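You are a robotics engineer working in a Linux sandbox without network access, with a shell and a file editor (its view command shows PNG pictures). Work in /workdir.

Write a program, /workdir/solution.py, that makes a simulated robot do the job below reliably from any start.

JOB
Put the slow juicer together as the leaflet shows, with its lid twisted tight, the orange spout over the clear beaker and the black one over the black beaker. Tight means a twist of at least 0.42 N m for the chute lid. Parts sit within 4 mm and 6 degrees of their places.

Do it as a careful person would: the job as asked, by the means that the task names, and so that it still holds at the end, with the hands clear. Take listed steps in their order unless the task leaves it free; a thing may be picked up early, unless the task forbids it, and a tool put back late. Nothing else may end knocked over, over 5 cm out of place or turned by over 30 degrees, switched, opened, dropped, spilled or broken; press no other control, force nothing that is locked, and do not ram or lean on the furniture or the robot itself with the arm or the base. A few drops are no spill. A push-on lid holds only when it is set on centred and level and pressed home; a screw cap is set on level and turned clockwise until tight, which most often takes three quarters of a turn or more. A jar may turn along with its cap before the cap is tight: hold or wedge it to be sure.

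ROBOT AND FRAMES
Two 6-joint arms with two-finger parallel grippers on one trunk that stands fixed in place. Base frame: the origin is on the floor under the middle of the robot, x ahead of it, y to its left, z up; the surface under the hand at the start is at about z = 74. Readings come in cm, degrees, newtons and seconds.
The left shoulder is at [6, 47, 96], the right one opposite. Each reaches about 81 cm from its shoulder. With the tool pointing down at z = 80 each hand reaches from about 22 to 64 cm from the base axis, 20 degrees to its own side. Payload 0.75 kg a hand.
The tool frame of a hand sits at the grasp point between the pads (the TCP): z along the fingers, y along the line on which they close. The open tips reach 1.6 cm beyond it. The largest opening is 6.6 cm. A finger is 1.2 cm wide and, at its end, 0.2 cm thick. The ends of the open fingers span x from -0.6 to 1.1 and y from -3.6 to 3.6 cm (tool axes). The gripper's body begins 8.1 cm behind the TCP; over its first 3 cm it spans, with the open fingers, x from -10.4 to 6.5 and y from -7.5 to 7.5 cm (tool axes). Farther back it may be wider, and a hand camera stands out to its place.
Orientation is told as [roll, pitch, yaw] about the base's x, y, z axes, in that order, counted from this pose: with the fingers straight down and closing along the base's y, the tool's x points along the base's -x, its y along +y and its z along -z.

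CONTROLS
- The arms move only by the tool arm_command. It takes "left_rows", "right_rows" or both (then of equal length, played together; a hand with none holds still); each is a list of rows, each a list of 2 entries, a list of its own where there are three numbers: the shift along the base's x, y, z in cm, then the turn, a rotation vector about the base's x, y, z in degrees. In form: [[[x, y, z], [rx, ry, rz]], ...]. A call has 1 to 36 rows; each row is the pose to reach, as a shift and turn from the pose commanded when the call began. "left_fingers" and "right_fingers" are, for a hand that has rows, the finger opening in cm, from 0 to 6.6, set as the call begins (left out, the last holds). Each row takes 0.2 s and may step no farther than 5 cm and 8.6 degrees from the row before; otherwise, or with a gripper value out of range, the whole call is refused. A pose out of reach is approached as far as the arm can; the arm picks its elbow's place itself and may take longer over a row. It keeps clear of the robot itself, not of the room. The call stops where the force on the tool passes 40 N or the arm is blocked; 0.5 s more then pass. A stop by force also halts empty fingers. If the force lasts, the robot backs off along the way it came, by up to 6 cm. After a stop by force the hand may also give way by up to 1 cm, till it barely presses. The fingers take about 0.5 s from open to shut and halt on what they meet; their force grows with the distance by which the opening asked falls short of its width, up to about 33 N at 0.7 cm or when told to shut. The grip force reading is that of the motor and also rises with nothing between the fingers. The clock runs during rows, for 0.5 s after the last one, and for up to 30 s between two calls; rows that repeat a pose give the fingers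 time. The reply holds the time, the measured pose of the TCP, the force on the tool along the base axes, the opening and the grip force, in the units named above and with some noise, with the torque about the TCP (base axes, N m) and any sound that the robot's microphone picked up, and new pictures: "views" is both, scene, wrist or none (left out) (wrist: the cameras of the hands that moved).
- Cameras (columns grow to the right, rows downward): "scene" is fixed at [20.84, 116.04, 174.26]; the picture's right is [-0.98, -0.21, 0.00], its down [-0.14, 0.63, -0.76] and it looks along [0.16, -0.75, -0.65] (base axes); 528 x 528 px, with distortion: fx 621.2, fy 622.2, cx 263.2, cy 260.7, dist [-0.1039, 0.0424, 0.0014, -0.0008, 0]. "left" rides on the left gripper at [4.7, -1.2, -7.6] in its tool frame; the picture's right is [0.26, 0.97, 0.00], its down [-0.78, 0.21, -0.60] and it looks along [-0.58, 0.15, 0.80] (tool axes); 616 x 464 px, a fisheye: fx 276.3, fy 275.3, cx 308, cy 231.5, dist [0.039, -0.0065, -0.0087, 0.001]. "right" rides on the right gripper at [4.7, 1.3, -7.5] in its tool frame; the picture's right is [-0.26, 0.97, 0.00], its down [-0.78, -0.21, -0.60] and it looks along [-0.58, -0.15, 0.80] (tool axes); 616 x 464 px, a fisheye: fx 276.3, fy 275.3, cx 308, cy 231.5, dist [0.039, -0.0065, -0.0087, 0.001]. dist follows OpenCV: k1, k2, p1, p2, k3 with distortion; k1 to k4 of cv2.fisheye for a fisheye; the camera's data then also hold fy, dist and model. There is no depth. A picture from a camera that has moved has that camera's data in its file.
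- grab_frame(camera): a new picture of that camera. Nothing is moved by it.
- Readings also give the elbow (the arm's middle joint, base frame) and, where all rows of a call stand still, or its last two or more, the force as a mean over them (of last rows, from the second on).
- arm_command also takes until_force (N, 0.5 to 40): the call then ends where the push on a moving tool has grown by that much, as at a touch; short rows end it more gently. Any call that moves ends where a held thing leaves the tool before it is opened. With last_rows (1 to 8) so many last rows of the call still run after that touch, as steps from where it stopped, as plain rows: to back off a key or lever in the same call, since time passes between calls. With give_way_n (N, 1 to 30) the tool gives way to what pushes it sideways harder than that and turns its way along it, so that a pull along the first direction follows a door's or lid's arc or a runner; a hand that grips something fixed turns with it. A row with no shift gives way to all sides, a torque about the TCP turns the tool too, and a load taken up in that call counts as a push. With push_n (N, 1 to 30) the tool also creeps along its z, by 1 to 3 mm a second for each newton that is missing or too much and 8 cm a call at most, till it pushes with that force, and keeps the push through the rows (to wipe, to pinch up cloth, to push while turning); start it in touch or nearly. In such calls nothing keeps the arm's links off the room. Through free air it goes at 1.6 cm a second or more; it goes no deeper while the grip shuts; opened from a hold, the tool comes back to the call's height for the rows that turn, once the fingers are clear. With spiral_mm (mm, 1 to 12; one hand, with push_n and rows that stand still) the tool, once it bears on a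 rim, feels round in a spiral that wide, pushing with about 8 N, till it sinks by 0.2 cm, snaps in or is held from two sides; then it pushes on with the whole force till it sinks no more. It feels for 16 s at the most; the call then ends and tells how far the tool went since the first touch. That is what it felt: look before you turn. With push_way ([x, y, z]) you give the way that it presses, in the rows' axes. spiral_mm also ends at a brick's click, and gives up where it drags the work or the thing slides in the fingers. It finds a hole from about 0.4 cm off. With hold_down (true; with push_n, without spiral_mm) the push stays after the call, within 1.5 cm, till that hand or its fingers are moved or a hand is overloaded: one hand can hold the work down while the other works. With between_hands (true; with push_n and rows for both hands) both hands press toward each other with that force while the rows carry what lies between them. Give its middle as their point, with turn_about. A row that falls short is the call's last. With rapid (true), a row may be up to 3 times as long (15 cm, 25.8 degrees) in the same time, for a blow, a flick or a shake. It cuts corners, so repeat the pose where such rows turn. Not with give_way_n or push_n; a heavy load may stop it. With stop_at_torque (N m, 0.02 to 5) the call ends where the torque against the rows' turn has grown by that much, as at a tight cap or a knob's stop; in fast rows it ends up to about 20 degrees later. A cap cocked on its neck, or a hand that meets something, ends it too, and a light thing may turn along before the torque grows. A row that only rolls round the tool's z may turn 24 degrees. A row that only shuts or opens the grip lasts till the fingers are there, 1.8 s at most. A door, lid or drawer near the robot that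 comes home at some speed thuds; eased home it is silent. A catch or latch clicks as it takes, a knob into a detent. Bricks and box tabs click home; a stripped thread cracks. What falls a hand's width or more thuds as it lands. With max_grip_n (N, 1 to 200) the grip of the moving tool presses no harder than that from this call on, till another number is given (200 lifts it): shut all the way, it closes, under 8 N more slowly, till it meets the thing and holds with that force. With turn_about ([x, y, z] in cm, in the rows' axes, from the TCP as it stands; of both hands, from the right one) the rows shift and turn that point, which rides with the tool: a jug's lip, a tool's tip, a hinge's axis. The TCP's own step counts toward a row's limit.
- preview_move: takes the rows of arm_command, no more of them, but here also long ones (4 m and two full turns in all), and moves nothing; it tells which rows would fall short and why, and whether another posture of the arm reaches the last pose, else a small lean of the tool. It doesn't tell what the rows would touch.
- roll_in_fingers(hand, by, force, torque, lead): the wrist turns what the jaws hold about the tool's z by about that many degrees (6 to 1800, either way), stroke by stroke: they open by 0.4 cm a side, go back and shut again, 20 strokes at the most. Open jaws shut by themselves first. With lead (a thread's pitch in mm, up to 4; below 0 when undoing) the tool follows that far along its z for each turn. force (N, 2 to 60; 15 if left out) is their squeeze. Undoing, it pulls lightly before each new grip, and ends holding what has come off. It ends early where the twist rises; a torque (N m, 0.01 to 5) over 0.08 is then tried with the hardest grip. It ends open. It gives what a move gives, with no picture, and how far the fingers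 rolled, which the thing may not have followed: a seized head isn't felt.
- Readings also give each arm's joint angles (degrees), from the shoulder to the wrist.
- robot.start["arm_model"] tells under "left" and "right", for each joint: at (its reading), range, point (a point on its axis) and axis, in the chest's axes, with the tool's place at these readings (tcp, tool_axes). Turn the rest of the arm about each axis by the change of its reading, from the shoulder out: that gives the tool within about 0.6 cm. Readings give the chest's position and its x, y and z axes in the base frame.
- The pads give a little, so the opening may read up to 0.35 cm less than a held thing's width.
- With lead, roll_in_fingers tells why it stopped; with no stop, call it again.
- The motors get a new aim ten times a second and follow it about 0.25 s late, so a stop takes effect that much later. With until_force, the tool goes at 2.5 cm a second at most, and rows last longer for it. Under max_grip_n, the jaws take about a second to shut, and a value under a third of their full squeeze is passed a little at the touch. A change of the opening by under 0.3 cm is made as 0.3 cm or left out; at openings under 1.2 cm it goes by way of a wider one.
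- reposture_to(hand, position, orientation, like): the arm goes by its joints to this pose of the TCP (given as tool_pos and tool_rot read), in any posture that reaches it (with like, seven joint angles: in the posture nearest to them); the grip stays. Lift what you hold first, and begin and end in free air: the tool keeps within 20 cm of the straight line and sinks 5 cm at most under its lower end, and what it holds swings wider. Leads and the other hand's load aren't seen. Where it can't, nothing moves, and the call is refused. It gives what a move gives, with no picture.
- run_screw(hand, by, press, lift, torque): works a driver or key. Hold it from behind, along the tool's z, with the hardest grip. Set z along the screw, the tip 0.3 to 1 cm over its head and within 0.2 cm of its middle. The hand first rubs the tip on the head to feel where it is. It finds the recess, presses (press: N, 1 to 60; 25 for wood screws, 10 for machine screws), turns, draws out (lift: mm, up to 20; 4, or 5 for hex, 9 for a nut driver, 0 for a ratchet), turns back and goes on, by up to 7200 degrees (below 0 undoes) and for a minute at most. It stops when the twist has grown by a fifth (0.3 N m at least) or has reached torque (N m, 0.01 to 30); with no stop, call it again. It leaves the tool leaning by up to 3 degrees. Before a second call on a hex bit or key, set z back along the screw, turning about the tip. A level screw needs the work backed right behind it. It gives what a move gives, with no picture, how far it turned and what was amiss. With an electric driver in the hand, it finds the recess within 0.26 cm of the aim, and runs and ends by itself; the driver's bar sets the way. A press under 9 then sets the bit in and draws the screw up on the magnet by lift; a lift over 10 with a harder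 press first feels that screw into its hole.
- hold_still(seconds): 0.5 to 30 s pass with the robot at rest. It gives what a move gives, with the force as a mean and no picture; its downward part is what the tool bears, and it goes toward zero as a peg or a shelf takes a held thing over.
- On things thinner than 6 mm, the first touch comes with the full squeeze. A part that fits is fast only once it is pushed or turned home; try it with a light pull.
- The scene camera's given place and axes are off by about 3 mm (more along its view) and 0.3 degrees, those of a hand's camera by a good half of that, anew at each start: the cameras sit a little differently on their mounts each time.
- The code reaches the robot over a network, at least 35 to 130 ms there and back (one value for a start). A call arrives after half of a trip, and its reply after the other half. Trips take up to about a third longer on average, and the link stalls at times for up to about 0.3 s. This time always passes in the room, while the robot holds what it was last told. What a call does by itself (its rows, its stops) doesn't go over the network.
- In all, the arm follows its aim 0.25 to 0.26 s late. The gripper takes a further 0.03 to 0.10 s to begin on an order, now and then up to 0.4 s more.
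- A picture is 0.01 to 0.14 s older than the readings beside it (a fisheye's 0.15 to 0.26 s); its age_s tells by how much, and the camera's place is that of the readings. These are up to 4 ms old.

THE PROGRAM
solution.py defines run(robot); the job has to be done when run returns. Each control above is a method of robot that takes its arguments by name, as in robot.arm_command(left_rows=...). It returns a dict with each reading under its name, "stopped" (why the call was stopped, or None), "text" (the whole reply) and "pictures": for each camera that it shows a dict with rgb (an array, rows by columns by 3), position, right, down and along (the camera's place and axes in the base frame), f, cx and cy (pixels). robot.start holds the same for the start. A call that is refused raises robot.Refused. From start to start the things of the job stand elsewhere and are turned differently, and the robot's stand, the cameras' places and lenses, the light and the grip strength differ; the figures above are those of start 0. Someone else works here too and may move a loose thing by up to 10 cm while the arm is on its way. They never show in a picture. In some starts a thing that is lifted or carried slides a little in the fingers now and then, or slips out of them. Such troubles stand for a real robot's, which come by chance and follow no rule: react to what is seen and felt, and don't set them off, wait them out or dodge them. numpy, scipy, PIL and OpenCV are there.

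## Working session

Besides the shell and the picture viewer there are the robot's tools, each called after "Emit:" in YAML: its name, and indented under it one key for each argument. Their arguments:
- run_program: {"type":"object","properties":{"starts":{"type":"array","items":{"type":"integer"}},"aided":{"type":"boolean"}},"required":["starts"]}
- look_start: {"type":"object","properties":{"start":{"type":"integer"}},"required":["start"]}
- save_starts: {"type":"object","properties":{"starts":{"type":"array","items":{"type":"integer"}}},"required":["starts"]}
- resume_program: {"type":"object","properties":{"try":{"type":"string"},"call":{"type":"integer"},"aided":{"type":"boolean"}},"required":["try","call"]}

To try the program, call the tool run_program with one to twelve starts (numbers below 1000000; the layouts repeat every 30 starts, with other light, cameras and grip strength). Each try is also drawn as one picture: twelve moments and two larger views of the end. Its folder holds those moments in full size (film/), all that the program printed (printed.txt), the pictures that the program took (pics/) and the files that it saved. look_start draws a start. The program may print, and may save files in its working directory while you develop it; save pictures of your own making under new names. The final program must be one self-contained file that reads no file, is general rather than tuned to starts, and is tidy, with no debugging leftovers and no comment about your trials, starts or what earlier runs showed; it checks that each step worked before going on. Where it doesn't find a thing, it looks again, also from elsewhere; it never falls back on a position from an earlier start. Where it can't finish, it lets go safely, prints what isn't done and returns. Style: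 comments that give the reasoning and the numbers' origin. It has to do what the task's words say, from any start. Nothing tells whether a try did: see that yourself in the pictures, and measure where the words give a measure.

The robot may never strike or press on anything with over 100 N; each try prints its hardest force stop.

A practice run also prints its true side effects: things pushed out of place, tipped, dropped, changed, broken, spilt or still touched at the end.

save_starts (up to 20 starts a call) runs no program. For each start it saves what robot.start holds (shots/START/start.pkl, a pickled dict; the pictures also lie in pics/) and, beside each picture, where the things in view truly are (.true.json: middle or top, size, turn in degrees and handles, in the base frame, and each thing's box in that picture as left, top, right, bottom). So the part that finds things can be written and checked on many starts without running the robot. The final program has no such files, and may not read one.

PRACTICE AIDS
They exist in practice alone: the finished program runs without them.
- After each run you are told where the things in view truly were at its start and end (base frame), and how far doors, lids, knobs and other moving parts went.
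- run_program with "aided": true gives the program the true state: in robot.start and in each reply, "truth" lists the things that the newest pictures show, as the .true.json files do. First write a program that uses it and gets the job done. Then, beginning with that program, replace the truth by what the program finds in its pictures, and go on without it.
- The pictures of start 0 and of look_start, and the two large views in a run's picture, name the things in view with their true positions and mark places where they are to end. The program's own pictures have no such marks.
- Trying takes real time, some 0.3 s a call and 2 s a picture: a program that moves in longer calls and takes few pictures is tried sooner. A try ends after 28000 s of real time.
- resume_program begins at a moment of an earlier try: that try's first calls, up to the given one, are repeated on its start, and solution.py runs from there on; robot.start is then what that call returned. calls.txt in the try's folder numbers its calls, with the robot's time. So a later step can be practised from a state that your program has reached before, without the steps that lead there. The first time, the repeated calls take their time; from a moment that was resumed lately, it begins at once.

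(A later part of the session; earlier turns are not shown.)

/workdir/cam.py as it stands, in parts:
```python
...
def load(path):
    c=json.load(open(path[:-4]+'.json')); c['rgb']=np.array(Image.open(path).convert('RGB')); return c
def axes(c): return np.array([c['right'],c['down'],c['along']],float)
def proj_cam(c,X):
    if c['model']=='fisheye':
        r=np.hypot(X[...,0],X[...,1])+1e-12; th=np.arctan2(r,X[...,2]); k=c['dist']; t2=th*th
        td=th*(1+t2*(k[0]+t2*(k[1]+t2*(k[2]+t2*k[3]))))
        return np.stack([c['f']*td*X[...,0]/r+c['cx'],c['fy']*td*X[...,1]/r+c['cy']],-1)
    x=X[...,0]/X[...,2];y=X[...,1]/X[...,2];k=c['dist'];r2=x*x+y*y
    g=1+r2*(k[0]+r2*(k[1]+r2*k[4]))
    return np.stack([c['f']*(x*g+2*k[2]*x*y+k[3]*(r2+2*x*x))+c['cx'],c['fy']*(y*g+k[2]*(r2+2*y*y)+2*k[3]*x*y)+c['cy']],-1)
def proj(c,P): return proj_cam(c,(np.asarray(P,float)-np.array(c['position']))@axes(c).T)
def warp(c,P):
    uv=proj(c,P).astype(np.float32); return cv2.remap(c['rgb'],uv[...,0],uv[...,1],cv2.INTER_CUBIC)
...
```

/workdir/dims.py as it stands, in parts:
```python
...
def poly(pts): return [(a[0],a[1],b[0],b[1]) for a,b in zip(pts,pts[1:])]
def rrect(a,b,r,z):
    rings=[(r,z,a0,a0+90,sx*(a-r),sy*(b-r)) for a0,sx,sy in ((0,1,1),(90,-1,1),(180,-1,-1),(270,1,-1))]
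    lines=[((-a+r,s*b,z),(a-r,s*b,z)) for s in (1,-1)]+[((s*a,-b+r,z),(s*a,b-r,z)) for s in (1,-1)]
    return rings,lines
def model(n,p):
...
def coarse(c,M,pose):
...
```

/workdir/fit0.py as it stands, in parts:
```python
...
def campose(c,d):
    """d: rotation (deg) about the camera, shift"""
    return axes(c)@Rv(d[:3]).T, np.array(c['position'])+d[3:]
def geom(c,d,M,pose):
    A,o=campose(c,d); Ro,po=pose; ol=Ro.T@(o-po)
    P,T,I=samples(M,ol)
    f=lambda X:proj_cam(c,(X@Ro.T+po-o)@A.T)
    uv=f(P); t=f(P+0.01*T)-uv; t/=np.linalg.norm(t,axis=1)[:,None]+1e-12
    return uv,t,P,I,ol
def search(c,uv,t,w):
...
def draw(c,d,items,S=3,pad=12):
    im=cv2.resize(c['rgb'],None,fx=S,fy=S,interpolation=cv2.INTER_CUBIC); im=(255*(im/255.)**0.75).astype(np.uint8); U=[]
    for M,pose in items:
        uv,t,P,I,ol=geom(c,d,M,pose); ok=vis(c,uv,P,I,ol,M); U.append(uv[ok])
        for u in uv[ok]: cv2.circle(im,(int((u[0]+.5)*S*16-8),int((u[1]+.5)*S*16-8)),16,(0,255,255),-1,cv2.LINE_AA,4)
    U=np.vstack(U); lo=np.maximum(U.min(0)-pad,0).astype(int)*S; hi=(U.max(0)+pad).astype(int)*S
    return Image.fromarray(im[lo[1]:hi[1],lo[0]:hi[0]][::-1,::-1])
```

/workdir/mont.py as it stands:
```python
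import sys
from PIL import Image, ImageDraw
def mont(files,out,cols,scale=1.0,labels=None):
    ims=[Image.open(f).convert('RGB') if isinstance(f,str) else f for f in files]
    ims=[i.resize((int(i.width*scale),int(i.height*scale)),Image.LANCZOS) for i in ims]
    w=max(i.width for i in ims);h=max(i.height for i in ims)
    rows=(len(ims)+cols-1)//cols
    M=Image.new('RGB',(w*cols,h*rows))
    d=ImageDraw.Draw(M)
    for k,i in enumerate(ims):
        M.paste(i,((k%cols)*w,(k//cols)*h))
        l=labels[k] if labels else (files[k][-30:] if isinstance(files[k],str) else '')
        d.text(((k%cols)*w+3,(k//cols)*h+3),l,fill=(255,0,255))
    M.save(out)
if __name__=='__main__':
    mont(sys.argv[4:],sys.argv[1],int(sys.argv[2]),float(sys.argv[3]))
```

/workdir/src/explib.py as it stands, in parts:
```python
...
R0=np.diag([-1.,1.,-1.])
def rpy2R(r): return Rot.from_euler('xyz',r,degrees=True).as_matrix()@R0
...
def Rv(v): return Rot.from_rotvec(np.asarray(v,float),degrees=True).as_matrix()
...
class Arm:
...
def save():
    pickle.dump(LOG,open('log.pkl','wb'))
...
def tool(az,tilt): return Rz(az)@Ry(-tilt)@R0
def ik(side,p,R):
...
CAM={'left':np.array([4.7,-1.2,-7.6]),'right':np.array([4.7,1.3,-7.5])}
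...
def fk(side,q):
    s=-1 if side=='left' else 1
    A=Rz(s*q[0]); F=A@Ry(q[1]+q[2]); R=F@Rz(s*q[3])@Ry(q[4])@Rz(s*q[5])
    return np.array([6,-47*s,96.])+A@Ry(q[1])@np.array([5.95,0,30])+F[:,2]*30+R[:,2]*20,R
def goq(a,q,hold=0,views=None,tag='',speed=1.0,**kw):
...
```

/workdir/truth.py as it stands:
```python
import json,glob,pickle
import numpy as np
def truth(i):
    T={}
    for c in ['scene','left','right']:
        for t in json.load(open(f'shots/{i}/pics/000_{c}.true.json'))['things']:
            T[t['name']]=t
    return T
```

View /workdir/v/m.png

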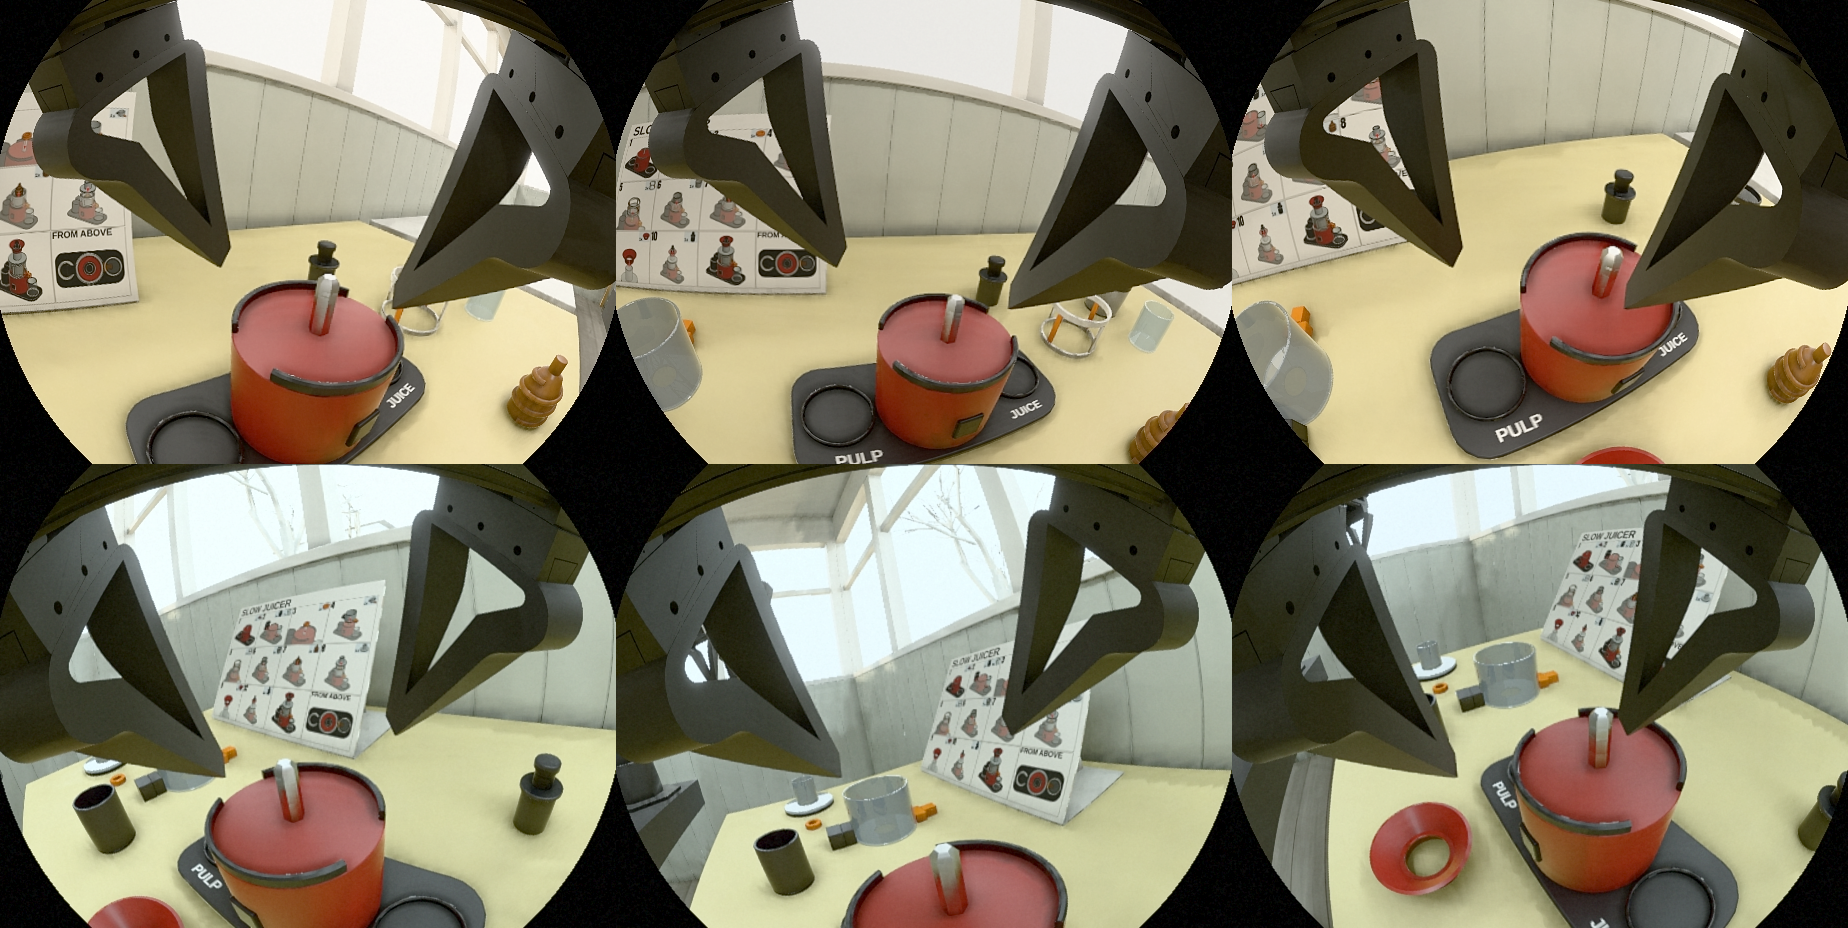

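```bash
cd /workdir; cat > bundle.py <<'E'
import pickle,sys
import dims
from dims import *
import fit0
from scipy.sparse import lil_matrix
sys.path.insert(0,'src'); from explib import ik,fk,rpy2R,CAM
DIM={'pulp beaker':dict(rb=2.95,ri=2.66),'juice beaker':dict(rb=2.95,ri=2.66),'shaft seal':dict(ri=.8),'juicing chamber':dict(rb=5.05,ri=4.76,rh=1.66,zf=.3,rf=4.76),
'feed funnel':dict(rt=4.36,r2=2.59,z2=1.59,ri=2.15),'food pusher':dict(rb=1.95,z1=4.9,z2=5.3,rk=1.38),
'strainer cone':dict(rh=1.66,rb=3.29,rm=3.8,z1=5.9,ri=3.73,rf=3.19,zf=.3),'wiper cage':dict(rbi=4.03,rbo=4.39,hb=.65,rti=4.15,zt=5.54)}
def base(p):
    g=type('o',(),p)
    rg,li=rrect(g.a,g.b,g.rc,g.ht); rg0,li0=rrect(g.a,g.b,g.rc,0.)
    pr=[(g.R,g.ht),(g.R,g.H),(0,g.H)]
    rings=[(g.R,g.ht)]+[(g.R,g.H,a-22,a+22) for a in (90,270)]
    for a in (0,180): rings+=[(g.Ro,g.hr,a-60,a+60),(g.rr,g.hr,a-60,a+60),(g.Ro,g.hl,a-60,a+60),(g.rr,g.H,a-60,a+60)]
    for s in (1,-1): rings+=[(g.rq,g.hq,0,360,0,s*g.yq)]
    return dict(rings=rings+rg+rg0,lines=li+li0,limbs=[(g.R,g.ht,g.R,g.H),(g.rs,g.H+.5,g.rs,12.7)],solid=poly(pr),tray=(g.a,g.b,g.rc,g.ht),rim=(g.rr,g.Ro,g.H,g.hr))
_vis=fit0.vis
def vis(c,uv,P,I,ol,M):
    ok=_vis(c,uv,P,I,ol,M)
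    if 'tray' in M:
        a,b,rc,ht=M['tray']; n=P[:,:2]-np.clip(P[:,:2],[-a+rc,-b+rc],[a-rc,b-rc]); f=(n*(ol[:2]-P[:,:2])).sum(1)>0
        edge=np.linalg.norm(n,axis=1)>rc-1e-3
        ok&=~(edge&(P[:,2]==0)&~f)&~(edge&(P[:,2]==ht)&f&(np.hypot(P[:,0],P[:,1])>6))
        rr,Ro,H,hr=M['rim']; r=np.hypot(P[:,0],P[:,1]); f=(P[:,:2]*(ol[:2]-P[:,:2])).sum(1)>0
        ok&=~((abs(r-rr)<1e-6)&(P[:,2]==H)&f)&~((abs(r-rr)<1e-6)&(P[:,2]==hr)&~f)&~((abs(r-Ro)<1e-6)&(P[:,2]==hr)&f)
    return ok
fit0.vis=vis; dims.vis=vis
def masked(c,side):
    c=dict(c); c['mask']=cv2.erode((np.load('v/p80_%s.npy'%side)>85).astype(np.uint8),np.ones((9,9)))>0; return c
if __name__=='__main__':
    T=truth(0); np.set_printoptions(precision=2,suppress=True,linewidth=200,floatmode='fixed')
    L=[l for l in pickle.load(open('runs/006_start0/log.pkl','rb')) if l['tag']=='base']
    cs=[masked(l['rep']['pictures'][l['side']],l['side']) for l in L]
    p=dict(a=6.25,b=13.5,rc=3.,ht=1.0,R=5.68,Ro=5.68,H=9.66,hr=10.21,rr=5.25,hl=9.59,rq=3.27,hq=1.2,yq=9.14,rs=.68)
    pose=lambda n:(np.eye(3),np.r_[T[n]['centre'][:2],74.])
    oth=[(model(n,DIM[n]),pose(n)) for n in DIM if n not in('juicing chamber','juice beaker')]; B=pose('slow juicer base')
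    D=np.array([np.r_[coarse(c,base(p),B)] for c in cs]); keys=list(p); p0=dict(p)
    rho=lambda v:np.sign(v)*np.sqrt(np.log1p((v/.6)**2))*.6
    for it,w in enumerate((6,5,8,6,4,3,2,2,2,1.5,1.5)):
        OB=[]
        for i,c in enumerate(cs):
            items=[(base(p),B)]+(oth if it>1 else []); ob=[]
            for M,q in items:
                uv,t,P,I,ol=geom(c,D[i],M,q); ok=vis(c,uv,P,I,ol,M); e,nn,g=search(c,uv,t,w); ok&=g>.2
                X=P[ok]+q[1]; ob.append((ok,e[ok],nn[ok],X))
            OB.append(ob[0]); X,e,nn=(np.vstack([o[k] for o in ob]) for k in (3,1,2))
            def res(d):
                A,o=campose(c,d); return np.r_[rho(((proj_cam(c,(X-o)@A.T)-e)*nn).sum(1)),d[:3]/5,d[3:]/2]
            D[i]=least_squares(res,D[i],max_nfev=8).x
        if it>3:
            def res(x):
                M=base(dict(zip(keys,x))); return np.concatenate([rho(((geom(c,d,M,B)[0][ok]-e)*nn).sum(1)) for c,d,(ok,e,nn,_) in zip(cs,D,OB)])
            p=dict(zip(keys,least_squares(res,[p[k] for k in keys],max_nfev=4).x)); print({k:round(float(v),2) for k,v in p.items()})
    out=[]
    for l,c,d in zip(L,cs,D):
        s=l['side'];r=l['rep']; pr=np.array(r[s+'_tool_pos']);Rr=rpy2R(r[s+'_tool_rot']); o=np.array(c['position'])
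        pt=o+d[3:]+Rv(d[:3])@(pr-o); Rt=Rv(d[:3])@Rr; qr=ik(s,pr,Rr); qt=ik(s,pt,Rt)
        out.append((s,qr,pr,Rr,pt,Rt,r)); print(s[0],np.round(qr),'rot',d[:3],'tcp',pt-pr,'dq',qt-qr if qt is not None else None,np.round(r[s+'_mean force']))
    pickle.dump(out,open('v/err0.pkl','wb'))
    ims=[draw(cs[i],D[i],[(base(p),B)]) for i in (14,17,40)]; [im.thumbnail((640,640)) for im in ims]; mont(ims,'v/m.png',3)
E
time python3 bundle.py
```

```text
{'a': 6.18, 'b': 13.48, 'rc': 3.05, 'ht': 1.07, 'R': 5.66, 'Ro': 5.65, 'H': 9.61, 'hr': 10.24, 'rr': 5.27, 'hl': 9.58, 'rq': 3.25, 'hq': 1.2, 'yq': 9.14, 'rs': 0.67}
{'a': 6.14, 'b': 13.46, 'rc': 3.0, 'ht': 1.09, 'R': 5.65, 'Ro': 5.63, 'H': 9.6, 'hr': 10.24, 'rr': 5.27, 'hl': 9.57, 'rq': 3.23, 'hq': 1.18, 'yq': 9.13, 'rs': 0.67}
{'a': 6.12, 'b': 13.42, 'rc': 2.91, 'ht': 1.12, 'R': 5.64, 'Ro': 5.62, 'H': 9.59, 'hr': 10.24, 'rr': 5.27, 'hl': 9.56, 'rq': 3.22, 'hq': 1.17, 'yq': 9.13, 'rs': 0.66}
{'a': 6.1, 'b': 13.39, 'rc': 2.86, 'ht': 1.14, 'R': 5.63, 'Ro': 5.61, 'H': 9.58, 'hr': 10.25, 'rr': 5.27, 'hl': 9.55, 'rq': 3.21, 'hq': 1.16, 'yq': 9.13, 'rs': 0.66}
{'a': 6.09, 'b': 13.37, 'rc': 2.82, 'ht': 1.16, 'R': 5.63, 'Ro': 5.6, 'H': 9.58, 'hr': 10.25, 'rr': 5.27, 'hl': 9.55, 'rq': 3.21, 'hq': 1.15, 'yq': 9.13, 'rs': 0.66}
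{'a': 6.08, 'b': 13.34, 'rc': 2.79, 'ht': 1.18, 'R': 5.62, 'Ro': 5.6, 'H': 9.58, 'hr': 10.25, 'rr': 5.26, 'hl': 9.55, 'rq': 3.2, 'hq': 1.14, 'yq': 9.14, 'rs': 0.66}
{'a': 6.08, 'b': 13.32, 'rc': 2.75, 'ht': 1.2, 'R': 5.62, 'Ro': 5.59, 'H': 9.58, 'hr': 10.25, 'rr': 5.26, 'hl': 9.54, 'rq': 3.2, 'hq': 1.13, 'yq': 9.15, 'rs': 0.66}
l [48.00 26.00 89.00  5.00 27.00 -5.00] rot [ 1.98  0.10 -1.23] tcp [-0.15  0.35 -0.36] dq [-0.04  0.16 -0.22 -0.70  1.64 -1.09] [ 6.00 -9.00 -2.00]
l [48.00 29.00 82.00  4.00 30.00 -4.00] rot [ 2.17  0.10 -1.20] tcp [-0.10  0.35 -0.29] dq [-0.05  0.21 -0.54 -0.79  2.05 -1.09] [-6.00  8.00 -0.00]
l [48.00 29.00 82.00  4.00 30.00 -4.00] rot [ 2.21  0.10 -1.12] tcp [-0.13  0.33 -0.31] dq [ 0.02  0.23 -0.54 -1.00  2.05 -0.81] [ 5.00 -5.00 -1.00]
l [50.00 25.00 89.00  2.00 28.00 -2.00] rot [ 2.02 -0.00 -1.18] tcp [-0.10  0.37 -0.35] dq [-0.07  0.16 -0.22 -0.66  1.61 -1.19] [ 7.00 -8.00 -1.00]
l [49.00 25.00 89.00  3.00 27.00 -3.00] rot [ 2.05  0.18 -1.10] tcp [-0.09  0.36 -0.33] dq [-0.10  0.21 -0.43 -0.67  1.91 -1.05] [-6.00  6.00  0.00]
l [50.00 28.00 84.00  2.00 29.00 -1.00] rot [ 2.12 -0.04 -1.15] tcp [-0.08  0.35 -0.35] dq [-0.03  0.22 -0.36 -0.79  1.75 -1.09] [-6.00  8.00 -0.00]
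l [53.00 26.00 84.00 -2.00 31.00  4.00] rot [ 2.19 -0.08 -0.92] tcp [-0.06  0.42 -0.30] dq [-0.02  0.15 -0.34 -0.89  1.87 -0.88] [ 4.00 -5.00 -3.00]
l [51.00 24.00 85.00  1.00 32.00  1.00] rot [ 2.22  0.11 -1.02] tcp [-0.06  0.38 -0.26] dq [-0.06  0.22 -0.60 -0.70  2.17 -1.08] [ 6.00 -9.00 -1.00]
l [ 44.00  28.00  82.00   9.00  32.00 -11.00] rot [ 2.12  0.40 -1.29] tcp [-0.12  0.35 -0.29] dq [-0.12  0.29 -0.72 -0.75  2.31 -1.06] [-7.00  6.00  0.00]
l [52.00 28.00 80.00 -1.00 35.00  3.00] rot [ 2.22  0.02 -0.84] tcp [-0.04  0.38 -0.28] dq [ 0.00  0.27 -0.62 -0.87  2.11 -0.81] [ 1.00 -0.00 -5.00]
l [51.00 30.00 77.00  0.00 34.00  1.00] rot [ 2.25 -0.05 -0.97] tcp [-0.06  0.38 -0.31] dq [-0.00  0.24 -0.53 -0.93  2.01 -0.90] [-7.00  7.00 -0.00]
l [46.00 27.00 80.00  6.00 34.00 -7.00] rot [ 2.15  0.35 -1.16] tcp [-0.07  0.35 -0.26] dq [-0.11  0.34 -0.85 -0.66  2.38 -1.10] [ 8.00 -8.00 -1.00]
l [52.00 49.00 37.00  0.00 79.00  4.00] rot [ 2.07  0.20 -0.67] tcp [-0.02  0.55 -0.04] dq [-0.01  0.69 -1.52 -0.92  2.57 -0.79] [-10.00  14.00  -3.00]
l [ 52.00  20.00 102.00 -28.00  12.00  34.00] rot [ 2.40 -0.42 -0.60] tcp [ 0.12  0.40 -0.35] dq [-0.10  0.20 -0.32  0.29  1.71 -2.25] [ 5.00 -7.00 -3.00]
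l [ 56.00  22.00  88.00 -20.00  39.00  36.00] rot [ 2.30 -0.26 -0.48] tcp [ 0.03  0.50 -0.11] dq [ 0.05  0.08 -0.31 -0.84  1.89 -0.94] [-5.00  8.00 -0.00]
l [ 41.00  37.00  76.00  44.00  35.00 -60.00] rot [ 1.27  0.19 -2.01] tcp [-0.31  0.23 -0.28] dq [-0.21  0.22 -0.46 -1.01  2.07 -0.75] [-8.00  6.00  1.00]
l [ 57.00  34.00  81.00 -50.00  31.00  68.00] rot [ 2.09 -0.85  0.09] tcp [ 0.21  0.44 -0.08] dq [ 0.04  0.17 -0.15 -1.02  1.51 -0.72] [ 6.00 -8.00 -2.00]
l [48.00 39.00 58.00 -1.00 68.00  9.00] rot [ 1.98  0.76 -0.99] tcp [-0.02  0.59  0.14] dq [-0.22  0.47 -1.39 -0.46  2.87 -1.28] [-9.00 10.00 -2.00]
l [47.00 34.00 72.00 -2.00 52.00  8.00] rot [ 2.00  0.41 -1.05] tcp [-0.07  0.53 -0.08] dq [-0.10  0.17 -0.56 -0.67  2.10 -1.13] [  9.00 -10.00  -1.00]
l [ 58.00  34.00  77.00 -28.00  44.00  51.00] rot [ 2.23 -0.17 -0.39] tcp [ 0.12  0.47 -0.08] dq [-0.02  0.25 -0.53 -0.52  1.87 -1.24] [  7.00 -10.00  -2.00]
l [ 55.00  29.00  81.00 -35.00  41.00  55.00] rot [ 2.16 -0.26 -0.25] tcp [ 0.19  0.48 -0.10] dq [-0.11  0.21 -0.36 -0.46  1.55 -1.36] [ 6.00 -9.00 -1.00]
l [ 54.00  29.00  80.00 -12.00  49.00  30.00] rot [ 2.05 -0.09 -0.95] tcp [-0.01  0.58 -0.09] dq [-0.06 -0.05  0.00 -0.77  1.51 -1.16] [-6.00  7.00 -1.00]
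r [44.00 22.00 95.00  7.00 24.00 -8.00] rot [-2.22 -1.70  1.91] tcp [-0.49  0.36 -0.30] dq [ 1.24  0.21  0.05 -4.25  0.05  1.63] [ 8.00  6.00 -2.00]
r [47.00 22.00 94.00  1.00 24.00 -1.00] rot [-1.74 -2.16  1.84] tcp [-0.54  0.27 -0.31] dq [ 1.22 -0.05  0.85 -4.44 -0.94  1.86] [2.00 1.00 0.00]
r [46.00 21.00 98.00  4.00 23.00 -5.00] rot [-2.02 -1.83  1.93] tcp [-0.48  0.33 -0.29] dq [ 1.22  0.16  0.25 -4.29 -0.25  1.70] [ 6.00  8.00 -2.00]
r [46.00 20.00 97.00  4.00 25.00 -5.00] rot [-1.81 -2.05  1.89] tcp [-0.53  0.25 -0.33] dq [ 1.22 -0.04  0.81 -4.11 -0.90  1.52] [ 1.00 -0.00 -5.00]
r [47.00 21.00 93.00  1.00 27.00 -1.00] rot [-2.23 -1.71  1.79] tcp [-0.45  0.32 -0.24] dq [ 1.19  0.22 -0.07 -3.94  0.37  1.31] [-5.00 -7.00 -1.00]
r [47.00 22.00 92.00  1.00 27.00 -0.00] rot [-2.31 -1.63  1.81] tcp [-0.44  0.36 -0.24] dq [ 1.19  0.32 -0.28 -3.85  0.60  1.21] [-5.00 -7.00 -0.00]
r [43.00 22.00 92.00  7.00 27.00 -9.00] rot [-2.39 -1.43  1.76] tcp [-0.46  0.34 -0.24] dq [ 1.19  0.22 -0.22 -3.95  0.57  1.40] [-7.00 -6.00 -0.00]
r [52.00 24.00 92.00 -7.00 25.00 10.00] rot [-2.07 -2.05  1.77] tcp [-0.46  0.35 -0.25] dq [ 1.25  0.32 -0.04 -4.48  0.26  1.83] [-3.00 -5.00  1.00]
r [ 45.00  17.00 105.00   6.00  20.00  -7.00] rot [-2.05 -1.61  2.31] tcp [-0.41  0.31 -0.31] dq [ 1.03  0.29  0.01 -3.64  0.03  0.81] [ 6.00  7.00 -2.00]
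r [46.00 27.00 89.00  3.00 25.00 -4.00] rot [-1.36 -1.78  1.77] tcp [-0.50  0.18 -0.27] dq [ 0.88 -0.21  1.01 -2.74 -1.05  0.39] [-5.00 -7.00  0.00]
r [47.00 19.00 96.00  2.00 26.00 -2.00] rot [-2.33 -1.57  1.88] tcp [-0.43  0.35 -0.24] dq [ 1.20  0.33 -0.32 -3.89  0.64  1.26] [ 7.00  6.00 -2.00]
r [47.00 20.00 92.00  1.00 29.00 -1.00] rot [-2.38 -1.60  1.65] tcp [-0.41  0.34 -0.23] dq [ 1.22  0.35 -0.39 -3.84  0.74  1.25] [-5.00 -7.00 -1.00]
r [ 50.00  21.00 101.00 -29.00  17.00  37.00] rot [-2.04 -1.93  2.02] tcp [-0.48  0.47 -0.13] dq [ 1.22  0.26  0.02 -4.90  0.48  2.21] [ 1.00 -0.00  3.00]
r [51.00 25.00 81.00 -9.00 53.00 23.00] rot [-2.32 -2.29  1.35] tcp [-0.14  0.22 -0.12] dq [ 1.37  0.39 -0.16 -3.77  0.32  1.10] [-6.00 -8.00 -1.00]
r [ 37.00  26.00  91.00  64.00  27.00 -79.00] rot [-2.31  0.21  5.31] tcp [-0.52  0.43 -0.31] dq [-0.27  1.41 -3.08 -5.41  5.25  1.57] [1.00 1.00 3.00]
r [ 37.00  18.00 106.00  70.00  21.00 -84.00] rot [-1.93 -0.94  2.65] tcp [-0.74  0.54 -0.39] dq [ 1.01  0.26 -0.33 -3.70  0.32  1.10] [ 7.00  6.00 -2.00]
r [ 54.00  36.00  67.00 -14.00  59.00  38.00] rot [-2.31 -2.35  1.10] tcp [-0.09  0.27 -0.04] dq [ 1.27  0.68 -0.74 -3.52  0.80  0.75] [ -6.00 -10.00  -1.00]
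r [52.00 23.00 96.00 -6.00 17.00  8.00] rot [-2.07 -2.02  2.00] tcp [-0.58  0.41 -0.31] dq [ 1.25  0.32  0.03 -5.33  0.20  2.58] [ 5.00  8.00 -2.00]
r [ 44.00  29.00  81.00  17.00  49.00 -36.00] rot [-1.93 -2.12  1.78] tcp [-0.41 -0.13 -0.36] dq [ 1.03 -0.45  1.11 -2.97 -0.86  0.04] [-7.00 -6.00 -0.00]
r [ 49.00  28.00  76.00 -13.00  50.00  26.00] rot [-1.34 -1.74  1.47] tcp [-0.31  0.03  0.36] dq [ 0.82 -0.71  0.78 -2.24 -0.20 -0.07] [ 2.00  1.00 -4.00]
r [ 40.00  23.00  94.00  30.00  30.00 -42.00] rot [-2.06 -1.39  2.17] tcp [-0.56  0.19 -0.40] dq [ 1.00  0.04  0.24 -2.86 -0.05  0.14] [ 7.00  7.00 -2.00]
r [ 54.00  29.00  90.00 -60.00  25.00  76.00] rot [-1.53 -1.54  2.84] tcp [-1.03  0.48  0.54] dq [ 1.10 -1.16  1.25 -1.70 -0.31 -1.12] [-4.00 -7.00  2.00]
real	0m40.574s
user	0m44.869s
sys	0m1.437s
```

View /workdir/v/m.png

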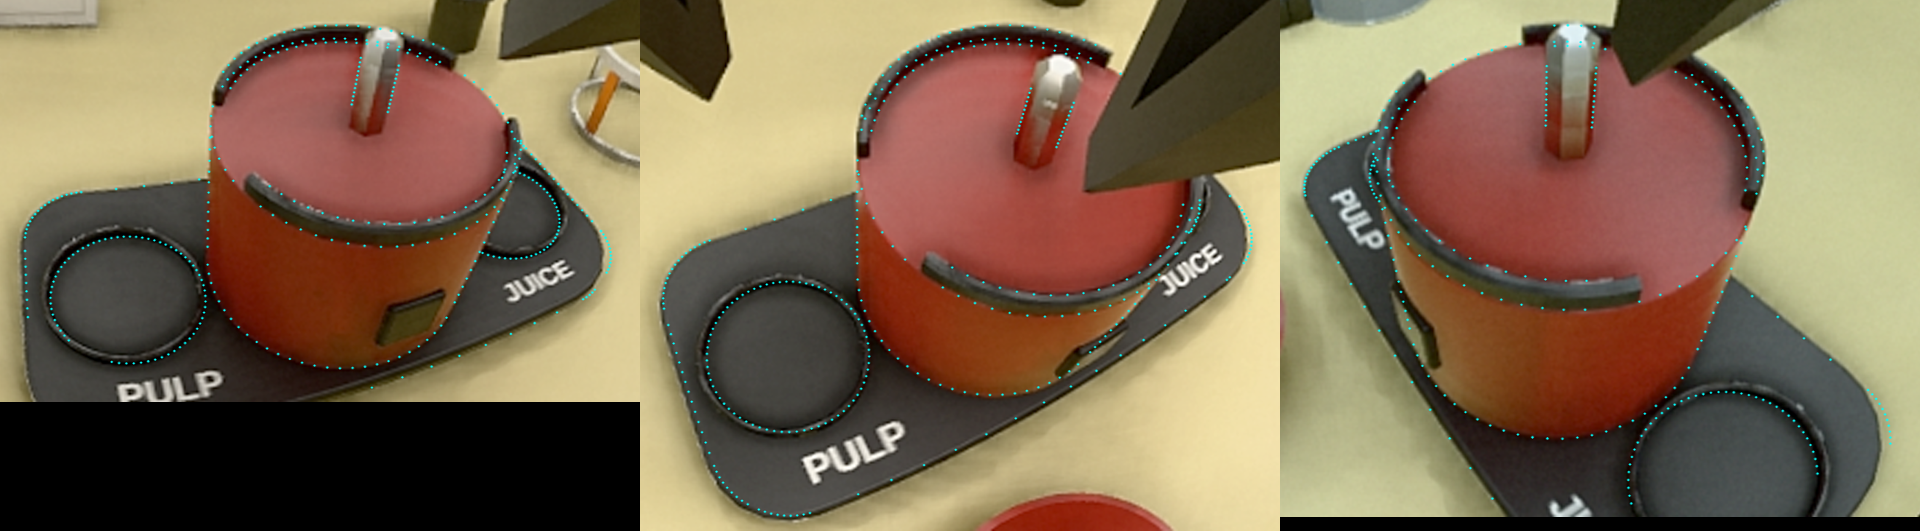

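```bash
cd /workdir
cat > src/e1.py <<'E'
def run(robot):
    A={s:Arm(robot,s) for s in ('left','right')}
    for a in A.values(): a.cR=R0.copy()
    L,R=A['left'],A['right']
    def look(a,target,az,tilt,dist,below=0,tag=''):
        Q=tool(az,tilt); e=np.radians(tilt+36-below); d=np.array([np.sin(e)*np.cos(np.radians(az)),np.sin(e)*np.sin(np.radians(az)),-np.cos(e)])
        p=np.array(target)-d*dist-Q@CAM[a.side]; q=ik(a.side,p,Q); print(tag,np.round(p),np.round(q)); 
        return goq(a,q,hold=2,views='wrist',tag=tag)
    goq(L,ik('left',[38,10,98],tool(0,0)))
    look(R,[38,10,106],90,62,24,below=8,tag='g0')
    for az in (-45,-90,-180):
        goq(L,ik('left',[38,10,98],tool(az,0)),hold=2); goq(R,ik('right',R.cp,R.cR),views='wrist',tag='g%d'%az)
    goq(L,ik('left',[38,10,98],tool(-90,0)),hold=2)
    look(R,[38,10,99],90,62,14,below=8,tag='gc-90')
    goq(L,ik('left',[38,10,98],tool(0,0)),hold=2); goq(R,ik('right',R.cp,R.cR),views='wrist',tag='gc0')
    goq(R,ik('right',[38,-30,100],tool(30,20)))
    goq(L,ik('left',[45,22,98],tool(-30,0)))
    for w in (6.6,4.5,2.5,1.2,0.0):
        goq(L,ik('left',L.cp,L.cR),hold=4,left_fingers=w,views='wrist',tag='w')
        print(L.w)
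    goq(L,ik('left',L.cp,L.cR),hold=1,left_fingers=6.6)
    goq(L,ik('left',[52,14,92],tool(30,45)))
    look(L,[53.6,26.9,78],50,45,17,below=15,tag='chamber')
    goq(L,ik('left',[52,36,92],tool(-40,45)))
    look(L,[53.6,26.9,78],-70,45,17,below=15,tag='chamber')
    goq(L,ik('left',[52,36,92],tool(-40,15)))
    look(L,[53.6,26.9,78],-60,10,19,below=25,tag='chamber')
    goq(L,ik('left',[44,50,92],tool(-60,45)))
    look(L,[44,48,77],-70,50,15,below=10,tag='lid')
    goq(L,ik('left',[44,40,98],tool(-20,15)))
    goq(R,ik('right',[34,-10,92],tool(80,45)))
    look(R,[34.5,3.1,76],100,55,14,below=12,tag='funnel')
    goq(R,ik('right',[34,-10,92],tool(80,45)))
    goq(R,ik('right',[58,-25,92],tool(60,45)))
    look(R,[63.9,-18.2,78],85,55,14,below=10,tag='pusher')
    goq(R,ik('right',[58,-25,92],tool(60,45)))
    goq(R,ik('right',[33,-30,92],tool(100,45)))
    look(R,[31.1,-19.7,78],110,55,14,below=10,tag='auger')
    save()
E
cat src/explib.py src/e1.py > solution.py
```

```text
(no output)
```

Emit:
run_program:
  starts: [0]
  aided: true

```text
start 0: the program crashed; ended at 56 s after 23 calls; force stops 0; side effects: none; picture: runs/007_start0/film.png
truly, at the start (base frame, cm): juice beaker middle [43.9, -38.0, 77.3], turned 17.0 degrees; pulp beaker middle [38.3, 21.1, 77.3], turned 124.0 degrees; shaft seal middle [43.5, 36.8, 74.5], turned -70.0 degrees; juicing chamber middle [53.6, 26.9, 77.7], turned -5.0 degrees; wiper cage middle [51.3, -25.1, 77.2], turned -90.0 degrees; strainer cone middle [54.9, -39.1, 77.4], turned 152.0 degrees; auger middle [31.1, -19.7, 77.8], turned 73.0 degrees; feed funnel middle [34.5, 3.1, 75.7], turned 175.0 degrees; food pusher middle [63.9, -18.2, 77.9], turned 125.0 degrees; chute lid middle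 [44.0, 48.0, 77.3], turned 119.0 degrees; slow juicer base middle [48.0, -2.0, 80.7], turned -90.0 degrees
truly, at the end (base frame, cm): juice beaker middle [43.9, -38.0, 77.3], turned 17.0 degrees; pulp beaker middle [38.3, 21.1, 77.3], turned 124.0 degrees; shaft seal middle [43.5, 36.8, 74.5], turned -70.0 degrees; juicing chamber middle [53.6, 26.9, 77.7], turned -5.0 degrees; wiper cage middle [51.3, -25.1, 77.2], turned -90.0 degrees; strainer cone middle [54.9, -39.1, 77.4], turned 152.0 degrees; auger middle [31.1, -19.7, 77.8], turned 73.0 degrees; feed funnel middle [34.5, 3.1, 75.7], turned 175.0 degrees; food pusher middle [63.9, -18.2, 77.9], turned 125.0 degrees; chute lid middle [44.0, 48.0, 77.3], turned 119.0 degrees; slow juicer base middle [48.0, -2.0, 80.7], turned -90.0 degrees; juicer leaflet middle [80.5, 27.1, 87.3], turned -93.0 degrees
g0 [ 39.  -5. 107.] [ 36.  12.  93.  66.  51. -88.]
gc-90 [ 39.   5. 100.] [ 46.  29.  82.  70.  41. -89.]
6.6
4.5
2.5
1.2
0.0
chamber [48. 22. 83.] [ 47.  41.  85. -48.  70. 121.]
Traceback (most recent call last):
  File "solution.py", line 92, in run
    goq(L,ik('left',[52,36,92],tool(-40,45)))
    ~~~^^^^^^^^^^^^^^^^^^^^^^^^^^^^^^^^^^^^^^
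  File "solution.py", line 65, in goq
    rep=a.r.arm_command(**args,**kw); a.cp=p; a.cR=R; a.take(rep)
Refused: the rows must be a list of 1 to 36 entries
```

```bash
cd /workdir; ls runs/007_start0/pics/*.png | xargs -n1 basename | tr '\n' ' '; python3 -c "
from cam import *
from mont import *
import glob,sys
sys.path.insert(0,'src')
from explib import *
fs=sorted(glob.glob('runs/007_start0/pics/*_right.png'))[1:]
dqR=np.array([1.2,.3,-.2,-3.9,.5,1.3]);dqL=np.array([-.05,.2,-.45,-.8,1.95,-1.05])
M=np.array([[-0.26,0.97,0],[-0.78,-0.21,-0.60],[-0.58,-0.15,0.80]]);u,_,vt=np.linalg.svd(M);M=u@vt
ims=[]
for f,az,ax,S in ((fs[0],0,0,22),(fs[2],-90,1,22),(fs[3],-180,0,22),(fs[5],0,0,44),(fs[4],-90,1,44)):
    c=load(f);A=axes(c);Rr=A.T@M;pr=np.array(c['position'])-Rr@CAM['right']
    p,R=fk('right',ik('right',pr,Rr)+dqR);c['position']=p+R@CAM['right'];A=M@R.T;c['right'],c['down'],c['along']=A
    c['rgb']=(255*(c['rgb']/255.)**.55).astype(np.uint8)
    pl,Rl=fk('left',ik('left',[38,10,98],tool(az,0))+dqL)
    n=600;U,V=np.meshgrid((np.arange(n)-n/2)/S,(np.arange(n)-n+3*S)/S)
    im=warp(c,pl+U[...,None]*Rl[:,ax]+V[...,None]*Rl[:,2]).copy()
    for k in range(-24,14):
        for m in range(-14,15):
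            cv2.circle(im,(int(n/2+m*S),int(n-3*S+k*S)),2 if (k%5==0 and m%5==0) else 1 if S>30 else 0,(255,0,0) if k or m else (0,255,0),-1)
    ims.append(Image.fromarray(im))
mont(ims,'v/m.png',3,1.0,['x right (az0)','y right','x right (az180)','x','y'])
"
```

```text
000_left.png 000_right.png 000_scene.png 002_right.png 005_right.png 008_right.png 011_right.png 014_right.png 017_right.png 021_left.png 022_left.png 023_left.png 025_left.png 026_left.png 030_left.png 
```

View /workdir/v/m.png

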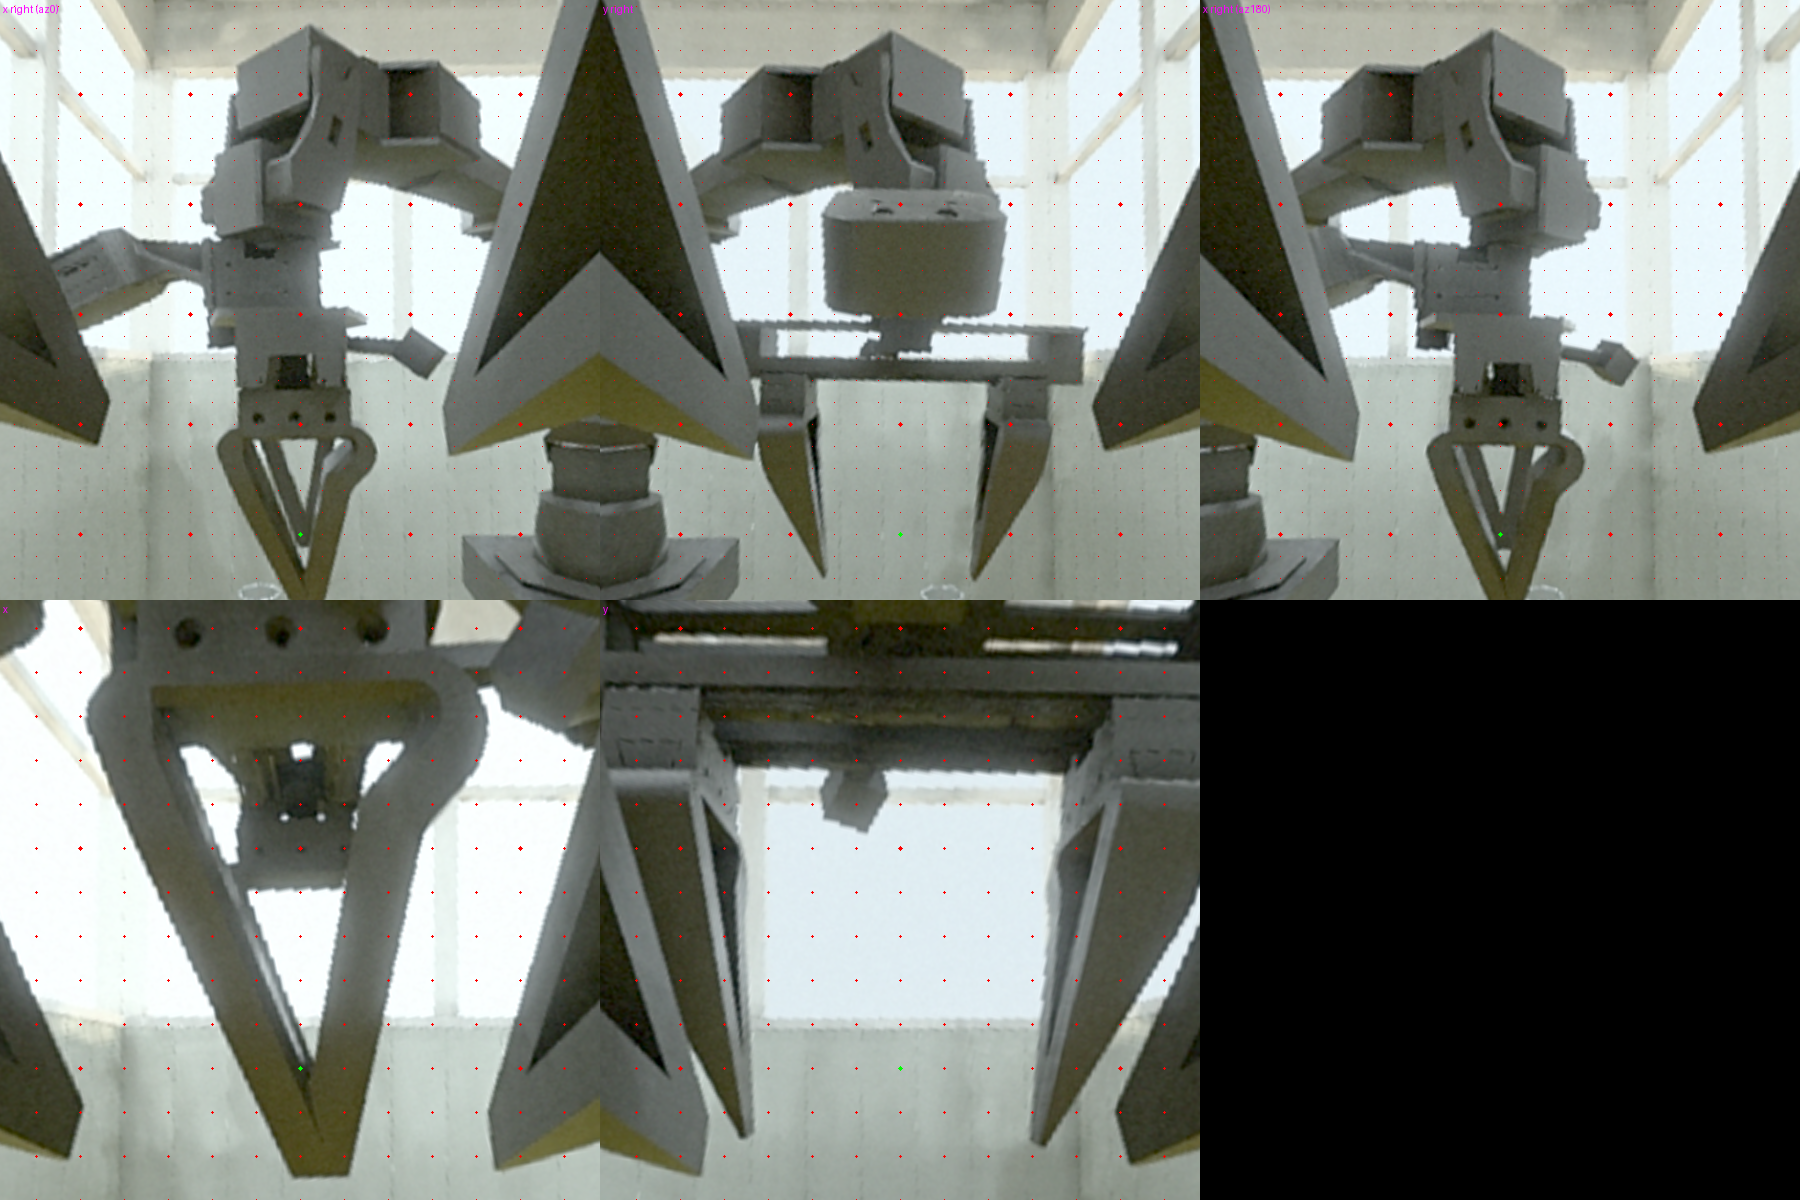

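```bash
cd /workdir; cat > fing.py <<'E'
from cam import *
from mont import *
import glob,sys
sys.path.insert(0,'src')
from explib import *
# z, xlo, xhi, thickness
F=np.array([[1.65,-0.2,0.75,0.2],[-3.0,-2.3,1.85,2.1],[-3.9,-2.7,2.75,2.3],[-5.2,-3.0,2.9,2.4],[-8,-2.4,2.4,2.4]])
def verts(w,s): return [np.array([[x,s*(w/2+t*k),z] for x,k in ((lo,0),(hi,0),(hi,1),(lo,1))]) for z,lo,hi,t in F]
def edges(w):
    E=[]
    for s in (1,-1):
        V=verts(w,s)
        for a,b in zip(V,V[1:]):
            for i in range(4): E.append(np.linspace(a[i],b[i],8)); 
        for a in V[:2]:
            for i in range(4): E.append(np.linspace(a[i],a[(i+1)%4],5))
    return E
def over(c,f,w,S,box):
    im=cv2.resize((255*(c['rgb']/255.)**.55).astype(np.uint8),None,fx=S,fy=S,interpolation=cv2.INTER_CUBIC)
    for e in edges(w): cv2.polylines(im,[((f(e)+.5)*S*16-8).astype(np.int32)],False,(255,0,0),1,cv2.LINE_AA,4)
    return Image.fromarray(im).crop([b*S for b in box])
fs=sorted(glob.glob('runs/007_start0/pics/*_right.png'))[1:]
dqR=np.array([1.2,.3,-.2,-3.9,.5,1.3]);dqL=np.array([-.05,.2,-.45,-.8,1.95,-1.05])
def orth(M): u,_,vt=np.linalg.svd(np.array(M));return u@vt
M=orth([[-0.26,0.97,0],[-0.78,-0.21,-0.60],[-0.58,-0.15,0.80]]);ML=orth([[0.26,0.97,0],[-0.78,0.21,-0.60],[-0.58,0.15,0.80]])
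ims=[]
for f,az in ((fs[5],0),(fs[4],-90)):
    c=load(f);A=axes(c);Rr=A.T@M;pr=np.array(c['position'])-Rr@CAM['right']
    p,R=fk('right',ik('right',pr,Rr)+dqR);c['position']=p+R@CAM['right'];A=M@R.T;c['right'],c['down'],c['along']=A
    pl,Rl=fk('left',ik('left',[38,10,98],tool(az,0))+dqL)
    ims.append(over(c,lambda e:proj(c,pl+e@Rl.T),6.6,2,(160,100,460,380)))
for k,w in (('021',6.6),('023',2.5),('026',0)):
    c=load('runs/007_start0/pics/%s_left.png'%k)
    ims.append(over(c,lambda e:proj_cam(c,(e-CAM['left'])@ML.T),w,1,(0,0,616,464)))
c=load('runs/007_start0/pics/030_left.png');ims.append(Image.fromarray(c['rgb'][::-1,::-1]))
mont(ims,'v/m.png',3,1.0)
E
python3 fing.py
```

```text
(no output)
```

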